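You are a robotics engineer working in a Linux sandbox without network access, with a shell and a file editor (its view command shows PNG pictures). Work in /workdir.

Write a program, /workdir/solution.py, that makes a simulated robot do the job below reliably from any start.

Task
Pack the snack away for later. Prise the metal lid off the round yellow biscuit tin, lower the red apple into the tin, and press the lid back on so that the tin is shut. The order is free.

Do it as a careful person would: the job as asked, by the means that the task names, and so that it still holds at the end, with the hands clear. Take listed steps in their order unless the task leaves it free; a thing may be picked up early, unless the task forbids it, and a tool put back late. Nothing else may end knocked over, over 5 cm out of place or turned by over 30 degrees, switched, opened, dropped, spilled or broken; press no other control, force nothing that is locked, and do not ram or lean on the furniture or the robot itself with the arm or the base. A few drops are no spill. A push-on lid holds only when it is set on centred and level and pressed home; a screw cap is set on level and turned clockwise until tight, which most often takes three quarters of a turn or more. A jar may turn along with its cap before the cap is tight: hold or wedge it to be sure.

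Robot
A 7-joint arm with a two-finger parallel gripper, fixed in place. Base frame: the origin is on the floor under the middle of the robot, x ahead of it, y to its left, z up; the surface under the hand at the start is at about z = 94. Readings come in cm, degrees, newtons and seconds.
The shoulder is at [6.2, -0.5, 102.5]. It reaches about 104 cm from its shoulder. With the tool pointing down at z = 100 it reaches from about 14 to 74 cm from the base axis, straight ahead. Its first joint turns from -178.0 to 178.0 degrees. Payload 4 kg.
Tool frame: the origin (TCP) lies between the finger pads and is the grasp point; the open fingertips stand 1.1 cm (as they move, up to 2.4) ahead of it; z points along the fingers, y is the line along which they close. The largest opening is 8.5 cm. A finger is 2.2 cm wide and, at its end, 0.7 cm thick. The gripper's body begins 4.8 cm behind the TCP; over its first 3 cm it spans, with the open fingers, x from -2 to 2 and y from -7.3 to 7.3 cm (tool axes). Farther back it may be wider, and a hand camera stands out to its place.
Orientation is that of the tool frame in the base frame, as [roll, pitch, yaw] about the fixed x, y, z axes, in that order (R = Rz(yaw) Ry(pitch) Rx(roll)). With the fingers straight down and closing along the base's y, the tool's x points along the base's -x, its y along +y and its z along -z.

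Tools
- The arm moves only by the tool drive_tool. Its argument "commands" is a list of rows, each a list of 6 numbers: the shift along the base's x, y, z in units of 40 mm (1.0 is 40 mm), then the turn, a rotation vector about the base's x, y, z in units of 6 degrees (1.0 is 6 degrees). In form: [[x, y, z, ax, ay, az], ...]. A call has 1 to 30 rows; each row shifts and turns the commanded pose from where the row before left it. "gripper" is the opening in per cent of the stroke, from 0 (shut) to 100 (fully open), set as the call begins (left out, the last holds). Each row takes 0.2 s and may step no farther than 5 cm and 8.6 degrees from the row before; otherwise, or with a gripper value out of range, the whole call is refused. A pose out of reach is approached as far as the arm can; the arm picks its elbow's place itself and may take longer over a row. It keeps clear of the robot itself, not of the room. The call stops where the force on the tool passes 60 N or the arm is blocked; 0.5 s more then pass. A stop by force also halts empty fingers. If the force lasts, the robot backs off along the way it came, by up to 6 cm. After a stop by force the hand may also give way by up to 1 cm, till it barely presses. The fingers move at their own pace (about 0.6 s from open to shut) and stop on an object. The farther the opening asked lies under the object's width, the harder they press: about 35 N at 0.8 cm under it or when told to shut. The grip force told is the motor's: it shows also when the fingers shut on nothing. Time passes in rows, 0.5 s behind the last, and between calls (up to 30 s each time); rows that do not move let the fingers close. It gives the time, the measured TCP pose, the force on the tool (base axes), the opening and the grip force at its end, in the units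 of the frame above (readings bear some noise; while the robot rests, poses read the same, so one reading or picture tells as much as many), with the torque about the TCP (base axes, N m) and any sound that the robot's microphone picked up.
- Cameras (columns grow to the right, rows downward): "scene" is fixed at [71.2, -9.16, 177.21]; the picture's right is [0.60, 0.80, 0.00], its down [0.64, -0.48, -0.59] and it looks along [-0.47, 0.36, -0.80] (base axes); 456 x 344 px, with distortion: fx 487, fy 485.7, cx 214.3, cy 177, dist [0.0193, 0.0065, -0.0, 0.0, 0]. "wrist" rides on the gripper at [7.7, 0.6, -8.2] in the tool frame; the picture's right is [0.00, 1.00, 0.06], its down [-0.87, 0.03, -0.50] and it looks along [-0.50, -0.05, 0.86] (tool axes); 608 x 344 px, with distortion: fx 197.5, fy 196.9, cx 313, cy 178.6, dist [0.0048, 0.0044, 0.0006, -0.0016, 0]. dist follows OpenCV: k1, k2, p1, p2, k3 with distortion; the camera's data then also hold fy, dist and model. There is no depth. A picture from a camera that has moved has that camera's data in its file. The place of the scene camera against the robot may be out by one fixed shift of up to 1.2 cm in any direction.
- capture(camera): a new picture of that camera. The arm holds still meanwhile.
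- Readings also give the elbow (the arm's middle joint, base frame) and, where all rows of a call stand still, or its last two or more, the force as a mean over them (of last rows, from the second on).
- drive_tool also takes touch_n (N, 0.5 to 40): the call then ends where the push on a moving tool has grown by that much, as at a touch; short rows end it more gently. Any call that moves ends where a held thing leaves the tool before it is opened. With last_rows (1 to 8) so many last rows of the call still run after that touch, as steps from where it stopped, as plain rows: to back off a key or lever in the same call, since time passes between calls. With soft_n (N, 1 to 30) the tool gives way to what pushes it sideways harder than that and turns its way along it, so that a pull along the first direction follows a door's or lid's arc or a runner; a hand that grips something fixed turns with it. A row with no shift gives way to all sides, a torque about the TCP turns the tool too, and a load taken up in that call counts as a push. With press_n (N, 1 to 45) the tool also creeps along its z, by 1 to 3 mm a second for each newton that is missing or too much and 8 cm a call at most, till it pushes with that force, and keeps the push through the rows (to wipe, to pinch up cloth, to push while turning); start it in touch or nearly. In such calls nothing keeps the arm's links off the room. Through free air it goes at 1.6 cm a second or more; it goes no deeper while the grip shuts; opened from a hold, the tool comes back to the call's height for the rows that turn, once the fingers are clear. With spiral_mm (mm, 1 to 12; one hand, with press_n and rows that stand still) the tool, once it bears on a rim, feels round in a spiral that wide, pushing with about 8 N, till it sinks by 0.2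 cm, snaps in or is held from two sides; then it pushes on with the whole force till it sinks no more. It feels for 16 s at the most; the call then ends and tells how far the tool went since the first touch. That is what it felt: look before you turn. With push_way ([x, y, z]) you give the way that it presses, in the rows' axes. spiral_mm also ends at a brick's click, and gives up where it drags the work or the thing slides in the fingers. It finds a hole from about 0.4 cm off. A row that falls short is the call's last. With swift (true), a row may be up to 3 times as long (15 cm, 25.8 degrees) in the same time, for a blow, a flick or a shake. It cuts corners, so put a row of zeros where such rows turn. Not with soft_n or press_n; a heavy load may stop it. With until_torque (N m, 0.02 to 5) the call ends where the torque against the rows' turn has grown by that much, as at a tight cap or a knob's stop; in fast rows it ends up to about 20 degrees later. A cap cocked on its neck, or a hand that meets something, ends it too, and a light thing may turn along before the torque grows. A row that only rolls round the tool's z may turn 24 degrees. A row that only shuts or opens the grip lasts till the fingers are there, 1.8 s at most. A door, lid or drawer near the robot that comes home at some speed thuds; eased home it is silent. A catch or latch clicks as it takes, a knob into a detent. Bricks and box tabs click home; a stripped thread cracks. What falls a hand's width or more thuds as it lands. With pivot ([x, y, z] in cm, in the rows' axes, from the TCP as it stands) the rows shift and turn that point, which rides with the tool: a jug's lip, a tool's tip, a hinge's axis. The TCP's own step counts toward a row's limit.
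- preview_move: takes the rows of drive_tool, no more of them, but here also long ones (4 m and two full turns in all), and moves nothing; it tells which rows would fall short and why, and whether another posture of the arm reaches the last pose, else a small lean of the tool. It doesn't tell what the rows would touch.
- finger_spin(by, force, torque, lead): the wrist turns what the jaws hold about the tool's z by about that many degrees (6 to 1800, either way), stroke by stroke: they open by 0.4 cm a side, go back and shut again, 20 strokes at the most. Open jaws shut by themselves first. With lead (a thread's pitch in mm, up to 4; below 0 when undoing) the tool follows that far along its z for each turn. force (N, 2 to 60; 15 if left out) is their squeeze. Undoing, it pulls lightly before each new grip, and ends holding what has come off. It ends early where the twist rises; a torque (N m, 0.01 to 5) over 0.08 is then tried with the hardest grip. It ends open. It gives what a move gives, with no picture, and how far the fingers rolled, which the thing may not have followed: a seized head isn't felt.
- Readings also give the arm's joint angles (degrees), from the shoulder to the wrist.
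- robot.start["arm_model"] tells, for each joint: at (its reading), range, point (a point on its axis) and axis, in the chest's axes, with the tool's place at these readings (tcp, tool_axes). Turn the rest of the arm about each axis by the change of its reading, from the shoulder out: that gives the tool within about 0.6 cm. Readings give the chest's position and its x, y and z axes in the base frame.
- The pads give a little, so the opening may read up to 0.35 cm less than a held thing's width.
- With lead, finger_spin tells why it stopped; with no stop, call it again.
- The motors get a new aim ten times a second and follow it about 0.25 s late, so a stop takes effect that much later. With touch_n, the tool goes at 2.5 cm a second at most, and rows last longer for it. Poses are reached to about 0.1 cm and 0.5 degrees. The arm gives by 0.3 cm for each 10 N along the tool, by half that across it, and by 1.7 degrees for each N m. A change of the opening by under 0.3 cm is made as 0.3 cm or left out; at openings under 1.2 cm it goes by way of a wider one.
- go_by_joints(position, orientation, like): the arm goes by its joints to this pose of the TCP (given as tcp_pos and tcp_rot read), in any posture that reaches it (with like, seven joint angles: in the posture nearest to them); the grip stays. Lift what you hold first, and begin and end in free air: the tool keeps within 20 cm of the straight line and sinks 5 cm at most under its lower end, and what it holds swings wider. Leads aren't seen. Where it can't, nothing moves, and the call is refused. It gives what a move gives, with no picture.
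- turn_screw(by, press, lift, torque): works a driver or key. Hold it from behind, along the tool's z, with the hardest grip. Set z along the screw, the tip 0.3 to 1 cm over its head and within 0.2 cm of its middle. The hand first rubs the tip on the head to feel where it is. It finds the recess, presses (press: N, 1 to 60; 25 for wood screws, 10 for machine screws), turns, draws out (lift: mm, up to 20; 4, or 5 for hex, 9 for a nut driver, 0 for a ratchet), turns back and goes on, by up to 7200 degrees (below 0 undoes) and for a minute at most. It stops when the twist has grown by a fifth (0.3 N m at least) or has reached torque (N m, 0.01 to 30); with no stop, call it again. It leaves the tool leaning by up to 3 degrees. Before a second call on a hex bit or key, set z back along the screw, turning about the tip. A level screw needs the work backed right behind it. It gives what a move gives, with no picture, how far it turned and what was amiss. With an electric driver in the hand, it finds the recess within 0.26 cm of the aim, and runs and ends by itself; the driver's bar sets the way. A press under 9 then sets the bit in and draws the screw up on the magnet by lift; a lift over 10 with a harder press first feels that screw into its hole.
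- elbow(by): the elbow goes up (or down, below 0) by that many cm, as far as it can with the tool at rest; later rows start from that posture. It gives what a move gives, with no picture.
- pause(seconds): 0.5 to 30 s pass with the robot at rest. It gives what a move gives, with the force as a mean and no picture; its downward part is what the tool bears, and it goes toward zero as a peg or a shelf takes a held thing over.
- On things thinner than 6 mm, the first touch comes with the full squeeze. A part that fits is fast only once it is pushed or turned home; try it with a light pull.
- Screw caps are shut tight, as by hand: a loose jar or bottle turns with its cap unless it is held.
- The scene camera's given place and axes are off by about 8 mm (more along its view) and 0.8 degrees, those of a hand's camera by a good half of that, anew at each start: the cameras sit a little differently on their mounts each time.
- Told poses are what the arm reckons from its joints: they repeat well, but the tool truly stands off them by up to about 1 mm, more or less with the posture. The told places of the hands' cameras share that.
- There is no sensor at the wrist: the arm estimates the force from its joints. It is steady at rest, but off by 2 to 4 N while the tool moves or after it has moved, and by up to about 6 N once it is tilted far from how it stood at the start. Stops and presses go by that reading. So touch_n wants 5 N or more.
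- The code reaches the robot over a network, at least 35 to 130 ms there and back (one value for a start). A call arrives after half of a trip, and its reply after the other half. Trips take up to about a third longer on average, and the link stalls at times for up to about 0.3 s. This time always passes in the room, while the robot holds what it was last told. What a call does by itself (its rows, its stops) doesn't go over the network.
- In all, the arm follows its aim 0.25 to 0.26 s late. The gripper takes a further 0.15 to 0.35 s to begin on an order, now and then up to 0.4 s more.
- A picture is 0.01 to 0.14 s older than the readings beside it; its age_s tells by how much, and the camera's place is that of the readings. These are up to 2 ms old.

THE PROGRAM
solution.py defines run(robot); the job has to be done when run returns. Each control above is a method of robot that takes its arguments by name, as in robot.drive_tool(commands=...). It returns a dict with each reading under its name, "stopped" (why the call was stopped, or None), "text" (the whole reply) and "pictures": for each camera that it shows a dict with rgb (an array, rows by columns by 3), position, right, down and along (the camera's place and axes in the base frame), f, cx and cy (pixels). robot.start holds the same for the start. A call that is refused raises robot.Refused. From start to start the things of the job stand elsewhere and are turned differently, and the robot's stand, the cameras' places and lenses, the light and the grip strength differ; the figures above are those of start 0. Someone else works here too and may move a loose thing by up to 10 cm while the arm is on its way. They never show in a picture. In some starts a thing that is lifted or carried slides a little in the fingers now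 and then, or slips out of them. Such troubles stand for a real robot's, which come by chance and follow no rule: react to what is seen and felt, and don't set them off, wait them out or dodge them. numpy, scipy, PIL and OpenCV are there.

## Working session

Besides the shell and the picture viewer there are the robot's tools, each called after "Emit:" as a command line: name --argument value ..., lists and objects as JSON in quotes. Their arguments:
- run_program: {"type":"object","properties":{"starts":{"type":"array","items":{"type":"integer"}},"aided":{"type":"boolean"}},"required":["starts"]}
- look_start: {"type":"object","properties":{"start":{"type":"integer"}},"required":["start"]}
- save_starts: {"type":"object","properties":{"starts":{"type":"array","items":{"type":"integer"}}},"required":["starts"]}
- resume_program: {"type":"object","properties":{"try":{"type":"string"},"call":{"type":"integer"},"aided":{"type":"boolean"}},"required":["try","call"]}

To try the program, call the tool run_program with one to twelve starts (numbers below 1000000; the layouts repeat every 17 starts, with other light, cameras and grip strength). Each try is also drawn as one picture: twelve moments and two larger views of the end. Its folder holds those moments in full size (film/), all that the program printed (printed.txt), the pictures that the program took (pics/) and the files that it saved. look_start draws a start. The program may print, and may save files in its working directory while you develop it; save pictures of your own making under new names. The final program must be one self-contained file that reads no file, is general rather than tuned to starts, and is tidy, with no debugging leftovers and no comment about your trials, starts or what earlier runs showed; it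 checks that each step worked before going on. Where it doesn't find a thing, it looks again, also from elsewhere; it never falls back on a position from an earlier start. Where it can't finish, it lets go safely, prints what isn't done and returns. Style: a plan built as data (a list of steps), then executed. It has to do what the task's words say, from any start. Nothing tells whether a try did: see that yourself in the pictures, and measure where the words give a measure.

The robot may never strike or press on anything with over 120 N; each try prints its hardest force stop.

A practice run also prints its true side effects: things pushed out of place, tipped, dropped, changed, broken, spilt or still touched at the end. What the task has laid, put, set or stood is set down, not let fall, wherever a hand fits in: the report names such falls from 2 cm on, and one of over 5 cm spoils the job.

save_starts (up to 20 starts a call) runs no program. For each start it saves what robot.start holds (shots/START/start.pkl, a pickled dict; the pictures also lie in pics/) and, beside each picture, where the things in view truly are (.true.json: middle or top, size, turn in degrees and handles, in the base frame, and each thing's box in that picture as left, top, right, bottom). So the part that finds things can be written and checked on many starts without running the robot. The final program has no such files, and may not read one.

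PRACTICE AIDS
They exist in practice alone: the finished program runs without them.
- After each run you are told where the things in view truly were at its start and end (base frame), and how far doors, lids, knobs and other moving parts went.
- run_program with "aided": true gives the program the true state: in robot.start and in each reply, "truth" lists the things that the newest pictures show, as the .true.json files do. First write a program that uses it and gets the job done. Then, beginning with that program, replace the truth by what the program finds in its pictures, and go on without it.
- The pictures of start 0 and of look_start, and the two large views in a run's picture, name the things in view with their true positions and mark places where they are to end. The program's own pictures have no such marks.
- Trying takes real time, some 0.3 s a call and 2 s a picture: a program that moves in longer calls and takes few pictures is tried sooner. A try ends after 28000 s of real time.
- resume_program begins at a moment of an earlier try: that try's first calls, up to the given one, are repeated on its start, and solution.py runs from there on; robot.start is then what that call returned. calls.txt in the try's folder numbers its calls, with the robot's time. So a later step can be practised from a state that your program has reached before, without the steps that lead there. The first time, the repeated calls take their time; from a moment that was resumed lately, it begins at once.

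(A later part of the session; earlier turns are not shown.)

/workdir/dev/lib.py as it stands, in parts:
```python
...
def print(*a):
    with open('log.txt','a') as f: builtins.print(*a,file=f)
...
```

```bash
cd /workdir && wc -l dev/core.py && sed -n 1,420p dev/core.py
```

```text
875 dev/core.py
"""Open the biscuit tin, lower the apple into it and press the lid back on.

The job is the list PLAN at the end of this file. Every step checks its own result and
names the step to go back to if that check fails. Units are cm, degrees and newtons, in
the base frame unless a name says otherwise.
"""
from collections import Counter, namedtuple
from contextlib import suppress
from itertools import chain

import cv2
import numpy as np
from scipy import ndimage
from scipy.optimize import least_squares
from scipy.spatial.transform import Rotation

UP = np.array([0.0, 0.0, 1.0])

# Nominal shapes. Radii and heights are measured anew; these only guide the search.
COUNTER_Z = 94.0
LID_RADIUS = 9.95      # of the lid's upper edge, the circle by which the lid is placed
TIN_HEIGHT = 8.6       # from the counter to that edge, with the tin shut
SKIRT = 1.5            # from that edge down to the lid's foot
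DOME = 0.36            # from that edge up to the lid's face beside the knob
KNOB_TOP = 1.9         # from that edge up to the top of the knob
RIM_INSET = 0.2        # the tin's rim lies this far inside that edge
TIN_FLOOR = 0.4
APPLE_RADIUS = 3.6
CROCKERY_HEIGHT = 10.5

# The arm and the hand.
LEAST_ELBOW_BEND, MOST_WRIST_BEND = 14, 114
OPEN = 8.5
KNOB_OPENING = 4.0
TIP_AHEAD = 2.24       # fingertips ahead of the TCP at KNOB_OPENING
LID_TOUCH = DOME + TIP_AHEAD   # TCP over the lid's edge when the fingertips touch the lid
KNOB_GRIP = LID_TOUCH + 0.15   # the same when the knob is held
APPLE_GRIP = 3.3       # TCP over the counter when the apple is gripped
WALL_GAP = 5.3         # the TCP keeps this far inside the tin's wall, the open fingers along it
TOUCH_FORCE = 6
PRESS_FORCES = (25, 45)

# Places to look down from: distance from the arm's first axis, and bearing.
OVERVIEWS = [(32, 28), (45, 55), (44, 0)]
MORE_OVERVIEWS = [(24, 45), (46, 75), (46, 28), (38, -20)]
OVERVIEW_HEIGHT, OVERVIEW_LEAN = 135.0, 22.0

# The map of the counter around the robot.
CELL = 0.25
MAP = np.stack(np.meshgrid(np.arange(-20, 85, CELL), np.arange(-40, 80, CELL), indexing="ij"), -1)

Ring = namedtuple("Ring", "centre normal radius")
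Ball = namedtuple("Ball", "centre radius")
Step = namedtuple("Step", "name action back_to")


class Failed(Exception):
    """A step did not have the result that it should."""


class Unreachable(Failed):
    """The arm can't get to a pose."""


def require(condition, trouble):
    if not condition:
        raise Failed(trouble)


# ---------------------------------------------------------------- geometry

def unit(vectors):
    return vectors / (np.linalg.norm(vectors, axis=-1, keepdims=True) + 1e-12)


def at_height(points, z):
    """The points with their x and y, at height z."""
    flat = np.asarray(points, float)[..., :2]
    return np.concatenate([flat, np.full(flat.shape[:-1] + (1,), z)], -1)


def apart(a, b):
    """Distance as seen from above."""
    return np.linalg.norm(np.asarray(a)[..., :2] - np.asarray(b)[..., :2], axis=-1)


def tilt_of(normal):
    return np.degrees(np.arccos(np.clip(normal[..., 2], -1, 1)))


def tipping(normal):
    """The shortest turn that takes the vertical to the normal."""
    return Rotation.from_rotvec(unit(np.cross(UP, normal)) * tilt_of(normal), degrees=True)


def hand_down(heading, lean=0.0):
    """Fingers down, the camera on the side of the heading, the fingers leaning that way."""
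    return Rotation.from_euler("xyz", [180, -lean, heading], degrees=True)


def spokes(normals, count):
    """Unit vectors all round each normal."""
    first = unit(np.cross([0.0, 1.0, 0.0], normals))
    second = np.cross(normals, first)
    angles = np.linspace(0, 2 * np.pi, count, endpoint=False)[:, None]
    return first[..., None, :] * np.cos(angles) + second[..., None, :] * np.sin(angles)


# ---------------------------------------------------------------- pictures

def sample(image, pixels):
    """The image at the (column, row) pixels; NaN outside it."""
    return ndimage.map_coordinates(image, [pixels[..., 1], pixels[..., 0]], order=1, cval=np.nan)


class View:
    """A picture from the wrist camera, with the hand's pose and opening when it was taken."""

    def __init__(self, picture, tcp, tool, opening, mount):
        self.rgb = np.asarray(picture["rgb"], np.float32)
        self.focal = np.array([picture["f"], picture.get("fy", picture["f"])], float)
        self.middle = np.array([picture["cx"], picture["cy"]], float)
        self.dist = np.asarray(picture.get("dist", np.zeros(5)), float)
        self.told_eye = np.asarray(picture["position"], float)
        self.told_axes = np.array([picture["right"], picture["down"], picture["along"]], float)
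        self.tcp, self.tool = tcp, tool
        self.remount(mount)
        self.hidden = self.hand_mask(opening)

        red, green, blue = np.moveaxis(np.where(self.hidden[..., None], np.nan, self.rgb), 2, 0)
        self.yellow = (red + green - 2 * blue) / (red + green + 24)
        self.dusky = -0.5 * np.log(blue + 25)

    def remount(self, mount):
        """Correct the camera's told pose by a shift and a turn in the tool's axes."""
        self.eye = self.told_eye + self.tool.apply(mount[:3])
        self.axes = Rotation.from_rotvec(self.tool.apply(mount[3:]), degrees=True).apply(self.told_axes)

    def distorted(self, ideal):
        k1, k2, p1, p2, k3 = self.dist
        x, y = ideal[..., 0], ideal[..., 1]
        r2 = x * x + y * y
        gain = 1 + r2 * (k1 + r2 * (k2 + r2 * k3))
        return np.stack([x * gain + 2 * p1 * x * y + p2 * (r2 + 2 * x * x),
                         y * gain + 2 * p2 * x * y + p1 * (r2 + 2 * y * y)], -1)

    def project(self, points):
        """Pixels of the points; far outside the picture for those that the lens can't see."""
        local = (points - self.eye) @ self.axes.T
        ideal = local[..., :2] / np.maximum(local[..., 2:], 1e-2)
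        field = 1.25 * np.linalg.norm(self.middle / self.focal)
        in_field = np.linalg.norm(ideal, axis=-1, keepdims=True) < field
        return np.where(in_field, self.distorted(ideal) * self.focal + self.middle, -1e3)

    def rays(self, pixels):
        seen = (np.asarray(pixels, float) - self.middle) / self.focal
        ideal = seen
        for _ in range(8):
            ideal = np.clip(ideal + seen - self.distorted(ideal), -2, 2)
        return unit(at_height(ideal, 1.0) @ self.axes)

    def hand_mask(self, opening):
        """Where the fingers and the gripper's body fill the picture."""
        rows, columns = self.rgb.shape[:2]
        pixels = np.stack(np.meshgrid(np.arange(1.5, columns, 4), np.arange(1.5, rows, 4)), -1)
        rays = self.rays(pixels) @ self.tool.as_matrix() + 1e-9
        eye = self.tool.inv().apply(self.eye - self.tcp)
        pad, tip = opening / 2, 2.4 - 1.3 * (opening / OPEN) ** 2.5
        boxes = [((0, pad + 0.55, tip - 2.2), (1.45, 0.9, 2.55)), ((0, 2, -7), (2.4, 2.2, 2.3))]
        boxes += [(link, (2.1, 0.9, 0.8)) for link in np.linspace((0, pad + 0.9, tip - 4.4), (0, 1.3, -6.5), 4)]
        boxes += [(link, (1.7, 1.0, 1.0)) for link in np.linspace((0, pad + 2.2, tip - 4.6), (0, 6.6, -8.0), 7)]
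        mask = np.zeros(rays.shape[:2], np.uint8)
        for middle, half in boxes:
            for side in (1, -1):
                offset = np.multiply(middle, (1, side, 1)) - eye
                a, b = (offset - half) / rays, (offset + half) / rays
                mask |= np.minimum(a, b).max(-1) < np.maximum(a, b).min(-1)
        return cv2.resize(mask, (columns, rows), interpolation=cv2.INTER_NEAREST) > 0

    def on_map(self, image, z):
        """The image as it would lie on the map at height z."""
        return sample(image, self.project(at_height(MAP, z)))


def ring_contrast(view, image, centres, normals, radius):
    """For each circle, the share of it along which the image is higher inside than outside."""
    out = spokes(normals, 48)
    inside, outside = (sample(image, view.project(centres[..., None, :] + (radius + margin) * out))
                       for margin in (-0.6, 0.6))
    return np.nan_to_num(np.clip((inside - outside) / 0.15, -1, 1)).mean(-1)


def ring_edges(view, image, ring, reach):
    """Pixels where the image falls most steeply across the ring, within reach of it."""
    out = spokes(ring.normal, 180)
    points = ring.centre + ring.radius * out
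    outline = ((view.eye - points) * out).sum(-1) < 0    # elsewhere the side wall shows
    pixels = view.project(points)
    along = unit(view.project(points + 0.1 * np.cross(ring.normal, out)) - pixels)
    across = along[:, ::-1] * [-1, 1]
    span = max(3.0, reach * view.focal[0] / np.linalg.norm(ring.centre - view.eye))
    offsets = np.arange(-span - 3, span + 3.1, 0.25)
    lines = pixels[:, None] + offsets[:, None] * across[:, None]
    profiles = np.mean([sample(image, lines + k * along[:, None]) for k in (-1.5, -0.5, 0.5, 1.5)], 0)
    fall = -14 * ndimage.gaussian_filter1d(profiles, 4, axis=1, order=1, mode="nearest", truncate=2.5)
    peak = np.nan_to_num(fall[:, 12:-12]).argmax(1) + 12
    before, top, after = (fall[np.arange(len(fall)), peak + k] for k in (-1, 0, 1))
    offset = offsets[peak] + 0.125 * (before - after) / np.minimum(before - 2 * top + after, -1e-9)
    found = outline & (top > 0.07) & (top >= before) & (top >= after)
    return (pixels + offset[:, None] * across)[found]


def ring_misses(view, pixels, ring):
    """By about how many pixels each of these lies outside the ring."""
    rays = view.rays(pixels)
    depth = ((ring.centre - view.eye) @ ring.normal) / np.minimum(rays @ ring.normal, -1e-2)
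    radii = np.linalg.norm(view.eye + rays * depth[:, None] - ring.centre, axis=1)
    return (radii - ring.radius) * view.focal[0] / np.maximum(depth, 1.0)


def fit_ring(view, image, guess, may_tilt=False, least_share=0.3):
    """The ring of the guess's radius that the picture shows near it, or None."""
    def moved(x):
        return Ring(guess.centre + x[:3], unit(guess.normal + may_tilt * np.r_[x[3:], 0]), guess.radius)

    x = np.zeros(5)
    for reach in (1.0, 0.4, 0.15):
        edges = ring_edges(view, image, moved(x), reach)
        if len(edges) < 20:
            return None
        x = least_squares(lambda x: np.r_[ring_misses(view, edges, moved(x)), 0.2 * x[:3], 3 * x[3:]],
                          x, loss="soft_l1" if reach > 0.5 else "cauchy", f_scale=0.5).x
    share = np.sum(abs(ring_misses(view, edges, moved(x))) < 1.0) / 180
    return moved(x) if share >= least_share else None


def fit_lid(view, guess):
    """The lid near the guess, taken as level unless it is clearly tilted; or None."""
    lid = fit_ring(view, view.yellow, guess, may_tilt=True)
    if lid is None:
        return None
    level = fit_ring(view, view.yellow, lid._replace(normal=UP))
    if level is None:
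        return lid
    misfit = np.percentile(abs(ring_misses(view, ring_edges(view, view.yellow, lid, 0.15), level)), 75)
    return level if misfit < 0.4 or tilt_of(lid.normal) < 2.5 else lid


def lid_under(view, knobs, radius):
    """The lid, level or leaning, whose knob is at one of these places; or None."""
    normals = np.vstack([UP] + [unit(UP + slope * spokes(UP, 12)) for slope in (0.1, 0.2, 0.3, 0.42, 0.55)])
    centres = knobs.reshape(-1, 1, 3) - KNOB_TOP * normals
    score = ring_contrast(view, view.yellow, centres, normals, radius) - 0.003 * tilt_of(normals)
    place, lean = np.unravel_index(score.argmax(), score.shape)
    return fit_lid(view, Ring(centres[place, lean], normals[lean], radius))


def find_lid(view, counter, radius):
    """The lid, as a yellow disc round a knob that is not yellow; or None."""
    yellow = cv2.GaussianBlur(view.on_map(view.yellow, counter + 7), (0, 0), 0.35 / CELL)
    size = round(2.6 / CELL)
    hoop = cv2.circle(np.zeros((2 * size + 1,) * 2, np.uint8), (size, size), size, 1)
    hole = np.nan_to_num(cv2.erode(np.nan_to_num(yellow), hoop) - yellow)
    peaks = (hole > 0.08) & (hole == ndimage.maximum_filter(hole, size))
    knobs = at_height(MAP[peaks][np.argsort(-hole[peaks])[:6]], counter + 7)
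    if not len(knobs):
        return None
    heights = counter + np.arange(2.0, 13.5, 0.5)
    stretch = (heights - view.eye[2]) / (counter + 7 - view.eye[2])
    return lid_under(view, view.eye + (knobs - view.eye)[:, None] * stretch[:, None], radius)


def find_rim(view, last, least_share=0.4):
    """The open tin's rim, within a hand's length of where it last was; or None."""
    steps = np.arange(-14, 14.1, 0.4)
    centres = last.centre + at_height(np.stack(np.meshgrid(steps, steps), -1).reshape(-1, 2), 0.0)
    best = centres[ring_contrast(view, view.dusky, centres, UP, last.radius).argmax()]
    rim = fit_ring(view, view.dusky, last._replace(centre=best), least_share=least_share)
    if rim is None or abs(rim.centre[2] - last.centre[2]) > 1.2:
        return None
    stretch = (last.centre[2] - view.eye[2]) / (rim.centre[2] - view.eye[2])
    return rim._replace(centre=view.eye + (rim.centre - view.eye) * stretch)


def red_outlines(view):
    """Outlines of red blobs. The stricter tests part the apple from its dim image in the tin's wall."""
    red, green, _ = np.moveaxis(view.rgb, 2, 0)
    by_the_hand = ndimage.binary_dilation(view.hidden, iterations=4)
    at_the_border = np.pad(np.zeros(np.subtract(red.shape, 2), bool), 1, constant_values=True)
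    for dimness, level in ((15, 0.2), (15, 0.3), (100, 0.12), (100, 0.17), (100, 0.23)):
        redness = cv2.GaussianBlur((red - green) / (red + green + dimness), (0, 0), 1.0)
        blobs = ndimage.binary_opening((redness > np.median(redness) + level) & ~view.hidden, iterations=2)
        for contour in cv2.findContours(np.uint8(blobs), cv2.RETR_EXTERNAL, cv2.CHAIN_APPROX_NONE)[0]:
            columns, rows = contour[:, 0].T
            pixels = contour[:, 0][~by_the_hand[rows, columns]]
            if len(pixels) >= 40 and not at_the_border[rows, columns].any():
                yield pixels


def find_apple(view, counter):
    """The roundest red blob of an apple's size, taken to lie on the counter; or None."""
    def misses(cone):
        return np.arccos(np.clip(rays @ unit(cone[:3]), -1, 1)) - cone[3]

    best, best_share = None, 0.5
    for rays in map(view.rays, red_outlines(view)):
        axis = unit(rays.mean(0))
        width = np.median(misses(np.r_[axis, 0]))
        cone = least_squares(misses, np.r_[axis, width], loss="cauchy", f_scale=0.08 * width).x
        axis = unit(cone[:3])
        distance = (counter + APPLE_RADIUS - view.eye[2]) / min(axis[2], -1e-2)
        ball = Ball(view.eye + distance * axis, distance * np.sin(cone[3]))
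        on_outline = rays[abs(misses(cone)) < 0.1 * cone[3]]
        share = len(set((on_outline @ spokes(axis, 24).T).argmax(1))) / 24
        compact = np.mean(misses(cone) > 0.3 * cone[3]) < 0.2
        if compact and abs(ball.radius / APPLE_RADIUS - 1) < 0.2 and share > best_share:
            best, best_share = ball, share + 0.1
    return best


def bare_counter(view, counter):
    """The map cells that this picture shows as wide, smooth counter."""
    shade = np.log(view.rgb + 25)
    detail = np.linalg.norm(cv2.GaussianBlur(shade, (0, 0), 1.2) - cv2.GaussianBlur(shade, (0, 0), 2.4), axis=2)
    smooth = (detail < max(0.019, 5 * np.percentile(detail, 30))) & ~view.hidden
    light = cv2.GaussianBlur(view.rgb.max(2), (0, 0), 1.2)
    smooth &= light > 0.55 * np.median(light[smooth])
    smooth = np.pad((view.on_map(smooth.astype(np.float32), counter) > 0.9)[1:-1, 1:-1], 1)
    wide = ndimage.distance_transform_edt(smooth) * CELL > 5
    return (ndimage.distance_transform_edt(~wide) * CELL <= 5) & smooth


def calibrate(views, lid):
    """The level lid and the camera's mounting error that together explain all the views."""
    def misses(x):
        ring = Ring(x[:3], UP, x[3])
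        for view in views:
            view.remount(x[4:])
        return np.concatenate([ring_misses(view, pixels, ring) for view, pixels in zip(views, edges)])

    fits = [fit_ring(view, view.yellow, lid) or find_lid(view, lid.centre[2] - TIN_HEIGHT, lid.radius)
            for view in views]
    require(all(fits), "the lid went out of sight")
    edges = [ring_edges(view, view.yellow, fit, 0.15) for view, fit in zip(views, fits)]
    x = least_squares(lambda x: np.r_[misses(x), 2.5 * x[4:]], np.r_[lid.centre, lid.radius, np.zeros(6)],
                      loss="soft_l1", f_scale=0.3).x
    require(np.percentile(abs(misses(x)), 85) < 1.0 and abs(x[4:]).max() < 2.5,
            "the views of the lid don't agree")
    return Ring(x[:3], UP, x[3]), x[4:]


# ---------------------------------------------------------------- the arm

class Arm:
    """Moves, grips and pictures; it keeps track of what is held and of the lid's catch."""

    def __init__(self, robot):
        self.robot = robot
        self.reading = robot.start
        self.aim = self.position, self.rotation
        self.mount = np.zeros(6)
        self.view = None          # the latest picture
        self.held = None          # name of the thing in the fingers
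        self.held_width = None
        self.held_from = None     # the pose in which it was gripped
        self.latched = True       # the lid pops as it comes off and snaps as it goes home
        model = robot.start["arm_model"]
        joints = np.array([model["point"][1], model["point"][3], model["point"][5], model["tcp"]])
        self.links = np.linalg.norm(np.diff(joints, axis=0), axis=1)
        self.shoulder = at_height(model["point"][0], joints[0, 2]) + robot.start["chest position"]

    @property
    def position(self):
        return np.array(self.reading["tcp_pos"], float)

    @property
    def rotation(self):
        return Rotation.from_euler("xyz", self.reading["tcp_rot"], degrees=True)

    def bearing(self, points):
        offset = np.asarray(points)[..., :2] - self.shoulder[:2]
        return np.degrees(np.arctan2(offset[..., 1], offset[..., 0]))

    def facing(self, point, turn=0.0):
        """Fingers down at the point, with the camera on the side away from the robot."""
        return hand_down(self.bearing(point) + turn)

    def posture(self, position, rotation):
        """Joint angles near those that reach the pose with the elbow upright."""
        upper, fore, hand = self.links
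        side, _, fingers = rotation.as_matrix().T
        wrist = position - hand * fingers
        bearing = self.bearing(wrist)
        out, up = apart(wrist, self.shoulder), wrist[2] - self.shoulder[2]
        bend = np.arccos(np.clip((out ** 2 + up ** 2 - upper ** 2 - fore ** 2) / (2 * upper * fore), -1, 1))
        lift = np.arctan2(out, up) - np.arctan2(fore * np.sin(bend), upper + fore * np.cos(bend))
        pitch = np.arctan2(fingers[:2] @ unit((wrist - self.shoulder)[:2]), fingers[2]) % (2 * np.pi)
        roll = (np.degrees(np.arctan2(side[1], side[0])) - bearing + 180) % 360 - 180
        return np.r_[bearing, np.degrees([lift, 0, bend, 0, pitch - lift - bend]), roll]

    def reaches(self, position, rotation):
        joints = self.posture(position, rotation)
        return joints[3] > LEAST_ELBOW_BEND and joints[5] < MOST_WRIST_BEND

    def within_reach(self, position, rotation):
        """The position, lowered as far as the elbow and the wrist need."""
        for drop in np.arange(0, 12, 0.5):
            if self.reaches(position - drop * UP, rotation):
                return position - drop * UP
        raise Unreachable("the place is out of reach")

    def call(self, control, **arguments):
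        try:
            self.reading = getattr(self.robot, control)(**arguments)
        except self.robot.Refused as refusal:
            raise Unreachable(f"the robot refused a move ({refusal})") from None
        heard = str(self.reading.get("heard", ""))
        if "pop" in heard or "snap" in heard:
            self.latched = heard.rfind("snap") > heard.rfind("pop")
        if self.held and self.reading["width"] < 0.6 * self.held_width:
```

```bash
cd /workdir && sed -n 421,1000p dev/core.py
```

```text
            lost, self.held = self.held, None
            raise Failed(f"the {lost} slipped out of the fingers")

    def drive(self, position, rotation, speed, **options):
        """Rows along a straight line at this many cm a second; tells whether they were stopped."""
        start, turned = self.aim
        if (np.linalg.norm(start - self.position) > 0.2
                or (turned * self.rotation.inv()).magnitude() > np.radians(1)):
            start, turned = self.position, self.rotation
        shift, turn = position - start, (rotation * turned.inv()).as_rotvec(degrees=True)
        count = int(max(np.linalg.norm(shift) / (0.2 * speed), np.linalg.norm(turn) / 7)) + 1
        row = (np.r_[shift / 4, turn / 6] / count).tolist()
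        self.aim = position, rotation
        for done in range(0, count, 30):
            self.call("drive_tool", commands=[row] * min(30, count - done), **options)
            if self.reading["stopped"]:
                return True
        return False

    def move(self, position, rotation=None, speed=12.0):
        """Go straight to the pose through free air."""
        rotation = self.aim[1] if rotation is None else rotation
        for _ in range(3):
            blocked = self.drive(position, rotation, speed) and "left the tool" not in self.reading["stopped"]
            miss = np.linalg.norm(self.position - position)
            if blocked or miss < 0.2:
                break
        require(miss < 1.0, f"the hand did not get there ({self.reading['stopped'] or 'out of reach'})")

    def feel(self, position, speed):
        """Go toward the position; tells whether something was met twice at the same place."""
        met = None
        for _ in range(6):
            if not self.drive(position, self.aim[1], speed if met is None else 0.6, touch_n=TOUCH_FORCE):
                return False
            if met is not None and np.linalg.norm(self.position - met) < 0.2:
                break
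            met = self.position
        return True

    def land(self, rest):
        """Go down until something bears; tells how far above the rest position that was."""
        if self.position[2] < rest[2] + 1.5 or not self.feel(rest + 1.2 * UP, 2.4):
            require(self.feel(rest - 1.5 * UP, 0.6), "nothing was there to touch")
        return self.position[2] - rest[2]

    def rise(self, z, speed=8.0):
        """Go straight up to z, and bring the hand upright on the way."""
        if self.position[2] < z - 0.5:
            upright = tipping(self.aim[1].apply(-UP)).inv() * self.aim[1]
            top = self.within_reach(at_height(self.position, z), upright)
            self.move(np.maximum(top, self.position), upright, speed)

    def swing(self, position, rotation):
        """Go to the pose by the joints, so that the elbow ends upright."""
        self.call("go_by_joints", position=position.tolist(), like=self.posture(position, rotation).tolist(),
                  orientation=rotation.as_euler("xyz", degrees=True).tolist())
        self.aim = position, rotation

    def travel(self, position, rotation, clear_z):
        """Rise to clear_z and go to the pose, or to as high under it as can be reached."""
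        position = self.within_reach(position, rotation)
        self.rise(clear_z)
        with suppress(Unreachable):
            self.swing(position, rotation)
        if np.linalg.norm(self.position - position) > 0.3 or (rotation * self.rotation.inv()).magnitude() > 0.03:
            self.move(position, rotation)

    def press(self, force):
        self.call("drive_tool", commands=[[0.0] * 6] * 8, press_n=force)

    def set_opening(self, opening):
        self.held = None
        if abs(self.reading["width"] - opening) > 0.2:
            self.call("drive_tool", commands=[[0.0] * 6] * 2, gripper=100 * opening / OPEN)

    def grip(self, name, narrowest, widest):
        self.set_opening(0.0)
        width = self.reading["width"]
        if not narrowest < width < widest:
            self.set_opening(min(OPEN, widest + 1.5))
            raise Failed(f"the fingers did not close on the {name}")
        self.held, self.held_width, self.held_from = name, width, (self.position, self.rotation)

    def look(self):
        self.call("pause", seconds=0.5)
        picture = self.robot.capture(camera="wrist")["pictures"]["wrist"]
        self.view = View(picture, self.position, self.rotation, self.reading["width"], self.mount)
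        return self.view


# ---------------------------------------------------------------- the job

class Job:
    """What is known of the things, and the steps that act on them."""

    def __init__(self, robot):
        self.arm = Arm(robot)
        self.counter = COUNTER_Z
        self.overviews = []
        self.bare = None          # map cells of empty counter
        self.lid = self.rim = self.apple = None
        self.shut_z = None        # height of the lid's edge on the shut tin
        self.apple_packed = False
        self.tries_in_tin = 0     # at taking up an apple that has fallen into the tin

    @property
    def clear_z(self):
        """A TCP height at which the hand and its load pass over the tin and the crockery."""
        return self.counter + CROCKERY_HEIGHT + (8.0 if self.arm.held == "lid" else 5.5)

    def in_tin(self, apple):
        return apple is not None and apart(apple.centre, self.rim.centre) < self.rim.radius - 1

    # -------- looking

    def survey(self, places):
        """Pictures from high up, one by one, from those of the places that the arm can get to."""
        for distance, bearing in places:
            place = self.arm.shoulder + hand_down(bearing).apply([distance, 0, 0])
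            self.arm.rise(self.clear_z)
            try:
                self.arm.swing(at_height(place, OVERVIEW_HEIGHT), hand_down(bearing, OVERVIEW_LEAN))
            except Unreachable:
                continue
            yield self.arm.look()

    def search(self, name, finder, views=()):
        """The thing in one of the views, or else in a new picture from elsewhere."""
        found = next(filter(None, map(finder, chain(views, self.survey(OVERVIEWS + MORE_OVERVIEWS)))), None)
        require(found, f"the {name} is nowhere to be seen")
        return found

    def hover(self, name, finder, last, height):
        """Follow a thing until it is seen right under the hand, from this height over it."""
        for _ in range(5):
            self.arm.travel(last.centre + height * UP, self.arm.facing(last.centre), self.clear_z)
            found = finder(self.arm.look())
            if found and apart(found.centre, last.centre) < 1.5:
                return found
            last = found or self.search(name, finder)
        raise Failed(f"the {name} is not where it was seen")

    def hover_over_lid(self):
        self.lid = self.hover("lid", lambda view: find_lid(view, self.counter, self.lid.radius), self.lid, 16)

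    def hover_over_tin(self):
        self.rim = self.hover("tin", lambda view: find_rim(view, self.rim), self.rim, 9 if self.arm.held else 15)

    def hover_over_apple(self):
        self.apple = self.hover("apple", lambda view: find_apple(view, self.counter), self.apple, 20)

    def held_lid(self):
        """The lid as it now sits in the fingers."""
        view, back = self.arm.look(), self.arm.rotation.apply(-UP)
        knob = self.arm.position - (KNOB_GRIP - KNOB_TOP) * back
        lid = lid_under(view, knob + np.arange(-1.2, 0.5, 0.4)[:, None] * back, self.lid.radius)
        require(lid and np.linalg.norm(lid.centre - knob) < 4, "the lid is not seen in the hand")
        return lid

    # -------- choosing

    def parking_spot(self):
        """The middle of a patch of bare counter that takes the lid, in easy reach."""
        free = self.bare & (apart(MAP, self.rim.centre) > self.lid.radius)
        if not self.apple_packed:
            free &= apart(MAP, self.apple.centre) > self.apple.radius + 1
        margin = ndimage.distance_transform_edt(free) * CELL - self.lid.radius
        distance = apart(MAP, self.arm.shoulder)
        usable = (margin > -0.5) & (distance > 23) & (distance < 58) & (abs(self.arm.bearing(MAP)) < 100)
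        if not usable.any():
            return None
        merit = (np.minimum(margin, 6) + 0.15 * np.minimum(apart(MAP, self.apple.centre), 25)
                 - 0.08 * apart(MAP, self.rim.centre) - 0.15 * np.maximum(distance - 52, 0))
        return MAP[usable][merit[usable].argmax()]

    def knob_pose(self, gap):
        """The pose this far short of the grip on the knob, as square to the lid as the wrist allows."""
        knob = self.lid.centre + KNOB_TOP * self.lid.normal
        for share in (1, 0.75, 0.5, 0.25, 0):
            back = unit(UP + share * (self.lid.normal - UP))
            rotation = tipping(back) * self.arm.facing(knob)
            if self.arm.reaches(knob + 5 * back, rotation):
                break
        return knob + (KNOB_GRIP - KNOB_TOP + gap) * back, rotation

    def apple_grip(self):
        """The TCP position for gripping the apple; inside the tin it keeps off the wall."""
        grip = at_height(self.apple.centre, self.counter + APPLE_GRIP)
        if self.in_tin(self.apple):
            excess = max(apart(grip, self.rim.centre) - (self.rim.radius - WALL_GAP), 0)
            grip += excess * unit(at_height(self.rim.centre - grip, 0.0)) + (TIN_FLOOR + 0.7) * UP
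        return grip

    def apple_turn(self):
        """The turn of the hand that keeps its fingers and its camera clear of other things."""
        outline = [(x, y, 0) for x in (-2, 2) for y in (-7.5, -5.5, 5.5, 7.5)] + [(10, y, 0) for y in (-4, 0, 4)]
        grip, side = self.apple_grip(), -1 if self.in_tin(self.apple) else 1

        def crowding(turn):
            points = grip + self.arm.facing(grip, turn).apply(outline)
            to_wall = side * (apart(points, self.rim.centre) - self.rim.radius)
            bare = sample(self.bare.astype(np.float32), ((points[:, :2] - MAP[0, 0]) / CELL)[:, ::-1])
            return np.sum(np.clip(3 - to_wall, 0, 4) ** 2) - 0.5 * np.nansum(bare) + abs(turn) / 100

        return self.arm.facing(grip, min(range(-165, 166, 15), key=crowding))

    # -------- handling the lid

    def reach_knob(self):
        """Bring the open fingers down on both sides of the knob."""
        arm = self.arm
        self.hover_over_lid()
        self.apple = find_apple(arm.view, self.counter) or self.apple
        arm.set_opening(KNOB_OPENING)
        arm.move(*self.knob_pose(3.5))
        lid = fit_lid(arm.look(), self.lid)
        require(lid and apart(lid.centre, self.lid.centre) < 1.0, "the lid has moved")
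        self.lid = lid
        arm.move(*self.knob_pose(2.5))
        if tilt_of(lid.normal) > 1:
            arm.feel(self.knob_pose(0)[0], 1.5)
        else:
            require(arm.land(lid.centre + LID_TOUCH * UP) < 1.2, "the fingers did not get round the knob")

    def lid_rest(self, centre):
        """Level the held lid over the place; gives the TCP position that lays it there."""
        lid = self.held_lid()
        righting = tipping(lid.normal).inv()
        rest = centre + righting.apply(self.arm.position - lid.centre)
        self.arm.move(at_height(rest, self.arm.position[2] - 0.5), righting * self.arm.aim[1], speed=3)
        return rest

    # -------- steps

    def find_things(self):
        self.arm.set_opening(OPEN)
        self.overviews = list(self.survey(OVERVIEWS))
        self.lid = self.search("tin", lambda view: find_lid(view, self.counter, LID_RADIUS), self.overviews)
        self.apple = self.search("apple", lambda view: find_apple(view, self.counter), self.overviews)

    def measure_tin(self):
        """Views of the lid from all sides, and a touch, also tell how the camera is mounted."""
        arm = self.arm
        arm.set_opening(OPEN)
        self.hover_over_lid()
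        centre = self.lid.centre
        views = list(self.survey([(min(apart(centre, arm.shoulder) - 5, 46), arm.bearing(centre))]))
        for turn, height in ((-85, 13), (85, 9.5), (0, 16)):
            arm.travel(centre + height * UP, arm.facing(centre, turn), self.clear_z)
            views.append(arm.look())
        self.lid, arm.mount = calibrate(views, self.lid._replace(normal=UP))
        self.reach_knob()
        lid = fit_lid(arm.look(), self.lid)
        require(lid and apart(lid.centre, arm.position) < 0.6, "the tin has moved")

        self.shut_z = arm.position[2] - LID_TOUCH
        arm.mount[2] += self.lid.centre[2] - self.shut_z
        self.lid = lid._replace(centre=at_height(lid.centre, self.shut_z))
        self.rim = Ring(self.lid.centre - 0.1 * UP, UP, lid.radius - RIM_INSET)
        self.counter = self.shut_z - TIN_HEIGHT * lid.radius / LID_RADIUS
        for view in self.overviews:
            view.remount(arm.mount)
        self.bare = np.any([bare_counter(view, self.counter) for view in self.overviews], 0)

    def find_room(self):
        views = self.survey(MORE_OVERVIEWS + OVERVIEWS)
        while self.parking_spot() is None:
            view = next(views, None)
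            require(view, "there is no room for the lid on the counter")
            self.bare |= bare_counter(view, self.counter)

    def take_lid(self):
        arm = self.arm
        if arm.held == "lid":
            return
        at_knob = np.linalg.norm(arm.position - self.lid.centre - LID_TOUCH * UP) < 0.3
        if not at_knob:
            self.reach_knob()
        if tilt_of(self.lid.normal) < 1:
            arm.move(at_height(self.lid.centre, arm.position[2] + KNOB_GRIP - LID_TOUCH))
        arm.grip("lid", 1.4, 3.0)

    def prise_lid(self):
        """Pull at the knob; if the lid sticks, push it home again and lever one side up."""
        arm = self.arm
        grip, rotation = arm.position, arm.aim[1]
        for angle in (0, 3, -3, 6, -6):
            if not arm.latched:
                break
            lever = Rotation.from_rotvec(rotation.apply([angle, 0, 0]), degrees=True)
            arm.move(grip + max(0.6, self.lid.radius * np.radians(abs(angle))) * UP, lever * rotation,
                     speed=6 if angle else 1.5)
            if arm.latched:
                arm.move(grip, rotation, speed=2)
                arm.press(PRESS_FORCES[0])
        require(not arm.latched, "the lid sticks to the tin")
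        arm.rise(self.shut_z + KNOB_GRIP + SKIRT + 1, speed=2.5)
        arm.rise(self.clear_z)
        self.held_lid()

    def park_lid(self):
        arm = self.arm
        spot = self.parking_spot()
        require(spot is not None, "there is no room for the lid on the counter")
        centre = at_height(spot, self.counter + SKIRT)
        arm.travel(at_height(spot, self.clear_z), arm.facing(spot), self.clear_z)
        if arm.land(self.lid_rest(centre)) > 0.9:
            self.bare &= apart(MAP, spot) > 3
            raise Failed("something lies under the lid")
        arm.set_opening(KNOB_OPENING)
        self.lid = self.lid._replace(centre=centre, normal=UP)
        arm.rise(self.clear_z)

    def take_apple(self):
        arm = self.arm
        if self.apple_packed or arm.held == "apple":
            return
        arm.set_opening(OPEN)
        self.hover_over_apple()
        self.tries_in_tin += self.in_tin(self.apple)
        if self.in_tin(self.apple) and self.tries_in_tin > 2:
            print("The apple fell into the tin and can't be taken up again; it stays as it lies.")
            self.apple_packed = True
            return
        arm.travel(at_height(self.apple_grip(), self.clear_z), self.apple_turn(), self.clear_z)
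        arm.move(at_height(self.apple_grip(), self.counter + CROCKERY_HEIGHT + 1.5))
        apple = find_apple(arm.look(), self.counter)
        require(apple and apart(apple.centre, self.apple.centre) < 1.5, "the apple has moved")
        self.apple = apple
        arm.move(at_height(self.apple_grip(), apple.centre[2] + apple.radius + 3))
        arm.feel(self.apple_grip(), 2.4)
        require(arm.position[2] < self.apple_grip()[2] + 0.7, "the fingers did not get round the apple")
        arm.grip("apple", 1.6 * apple.radius, OPEN - 0.1)
        arm.rise(self.clear_z)

    def lower_apple(self):
        arm = self.arm
        if self.apple_packed:
            return
        self.hover_over_tin()
        arm.move(self.rim.centre + (APPLE_GRIP + 3.5) * UP)
        require(arm.land(at_height(self.rim.centre, self.counter + TIN_FLOOR + APPLE_GRIP)) < 2.8,
                "the apple did not reach the bottom of the tin")
        arm.set_opening(OPEN)
        self.apple = self.apple._replace(centre=at_height(self.rim.centre, self.apple.centre[2]))
        arm.rise(self.clear_z)

    def check_tin(self):
        self.arm.set_opening(OPEN)
        self.hover_over_tin()
        self.apple_packed = self.in_tin(find_apple(self.arm.view, self.counter + TIN_FLOOR))
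        require(self.apple_packed, "the apple is not seen in the tin")

    def bring_lid(self):
        """Stop short of the tin, where the camera still sees its rim past the lid."""
        arm = self.arm
        rotation = arm.facing(self.rim.centre)
        side = np.sign(rotation.inv().apply(arm.position - self.rim.centre)[1]) or 1
        arm.travel(self.rim.centre + rotation.apply([5, 13 * side, -11.5]), rotation, self.clear_z)

    def seat_lid(self):
        arm = self.arm
        centre, rotation = at_height(self.rim.centre, self.shut_z), arm.facing(self.rim.centre)
        rim = find_rim(arm.look(), self.rim, least_share=0.2)
        require(rim is None or apart(rim.centre, centre) < 0.8, "the tin has moved")
        arm.travel(at_height(centre, self.clear_z), rotation, self.clear_z)
        arm.move(self.lid_rest(centre) + (SKIRT + 2) * UP, speed=4)
        rest = self.lid_rest(centre)
        for _ in range(3):
            proud = arm.land(rest)
            lid = None if arm.latched else self.held_lid()
            if arm.latched or (proud < 0.5 and tilt_of(lid.normal) < 4):
                self.lid = self.lid._replace(centre=centre, normal=UP)
                return
            if not 1 < tilt_of(lid.normal) < 8:
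                break
            # The skirt has caught on the rim: ease the lid toward the side that stands high.
            rest = rest - 0.3 * unit(at_height(lid.normal, 0.0))
            arm.move(at_height(rest, arm.position[2] + 0.25), speed=1)
        raise Failed("the lid does not go over the rim")

    def press_lid(self):
        """Let go of the knob and press with the fingertips on both sides of it."""
        arm = self.arm
        arm.set_opening(KNOB_OPENING)
        touch = self.lid.centre + LID_TOUCH * UP
        arm.move(touch + 1.4 * UP, arm.facing(touch), speed=3)
        require(arm.land(touch) < 0.45, "the lid sits askew")
        for force in PRESS_FORCES:
            arm.press(force)
            if arm.latched:
                break
        proud = arm.position[2] - LID_TOUCH - self.shut_z
        arm.rise(self.clear_z)
        require(arm.latched and proud < 0.3, "the lid did not snap home")

    def check_shut(self):
        self.arm.set_opening(OPEN)
        self.hover_over_lid()
        level = tilt_of(self.lid.normal) < 3 and abs(self.lid.centre[2] - self.shut_z) < 0.5
        require(level and self.arm.latched, "the lid is not home")

    def let_go(self):
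        """Put what is held back where it was taken from, and take the hand away."""
        arm = self.arm
        if arm.held:
            position, rotation = arm.held_from
            with suppress(Failed):
                arm.travel(at_height(position, self.clear_z), rotation, self.clear_z)
            with suppress(Failed):
                arm.land(at_height(arm.position, self.counter + APPLE_GRIP + 1))
        with suppress(Failed):
            arm.set_opening(OPEN)
            arm.rise(self.clear_z)


PLAN = [
    Step("find the tin and the apple", Job.find_things, "find the tin and the apple"),
    Step("measure the tin", Job.measure_tin, "find the tin and the apple"),
    Step("find room for the lid", Job.find_room, "find room for the lid"),
    Step("grip the lid by its knob", Job.take_lid, "grip the lid by its knob"),
    Step("prise the lid off", Job.prise_lid, "grip the lid by its knob"),
    Step("set the lid down", Job.park_lid, "grip the lid by its knob"),
    Step("pick up the apple", Job.take_apple, "pick up the apple"),
    Step("lower the apple into the tin", Job.lower_apple, "pick up the apple"),
    Step("see that the apple is in the tin", Job.check_tin, "pick up the apple"),
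    Step("pick up the lid", Job.take_lid, "pick up the lid"),
    Step("bring the lid to the tin", Job.bring_lid, "pick up the lid"),
    Step("set the lid on the tin", Job.seat_lid, "grip the lid by its knob"),
    Step("press the lid home", Job.press_lid, "grip the lid by its knob"),
    Step("see that the tin is shut", Job.check_shut, "grip the lid by its knob"),
]
TRIES_PER_STEP = 5


def run(robot):
    job, names, failures = Job(robot), [step.name for step in PLAN], Counter()
    index = 0
    while index < len(PLAN):
        step = PLAN[index]
        try:
            step.action(job)
            index += 1
        except Failed as trouble:
            print(f"Could not {step.name}: {trouble}.")
            failures[step.name] += 1
            if failures[step.name] == TRIES_PER_STEP:
                job.let_go()
                print("Not done: " + "; ".join(names[index:]) + ".")
                return
            with suppress(Failed):
                job.arm.rise(job.clear_z, speed=4)
            index = names.index(step.back_to)
    print("The apple is in the tin and the lid is pressed home.")
```

```bash
cd /workdir && (python -m pyflakes dev/core.py 2>&1 || true) && cp dev/core.py solution.py && python - <<'E'
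import ast,re
src=open('solution.py').read()
t=ast.parse(src)
names=set()
for n in ast.walk(t):
    if isinstance(n,(ast.FunctionDef,ast.ClassDef)): names.add(n.name)
    if isinstance(n,ast.Name) and isinstance(n.ctx,ast.Store): names.add(n.id)
    if isinstance(n,ast.Attribute) and isinstance(n.ctx,ast.Store): names.add(n.attr)
    if isinstance(n,ast.alias): names.add((n.asname or n.name))
for n in sorted(names):
    if len(re.findall(r'\b'+re.escape(n)+r'\b',src))<2: print('once:',n)
print([w for w in ('truth','open(','pickle','imwrite','save') if w in src])
print(max(len(l) for l in src.splitlines()))
E
cmp dev/core.py solution.py && echo same
```

```text
python3.13: No module named pyflakes
once: run
[]
113
same
```

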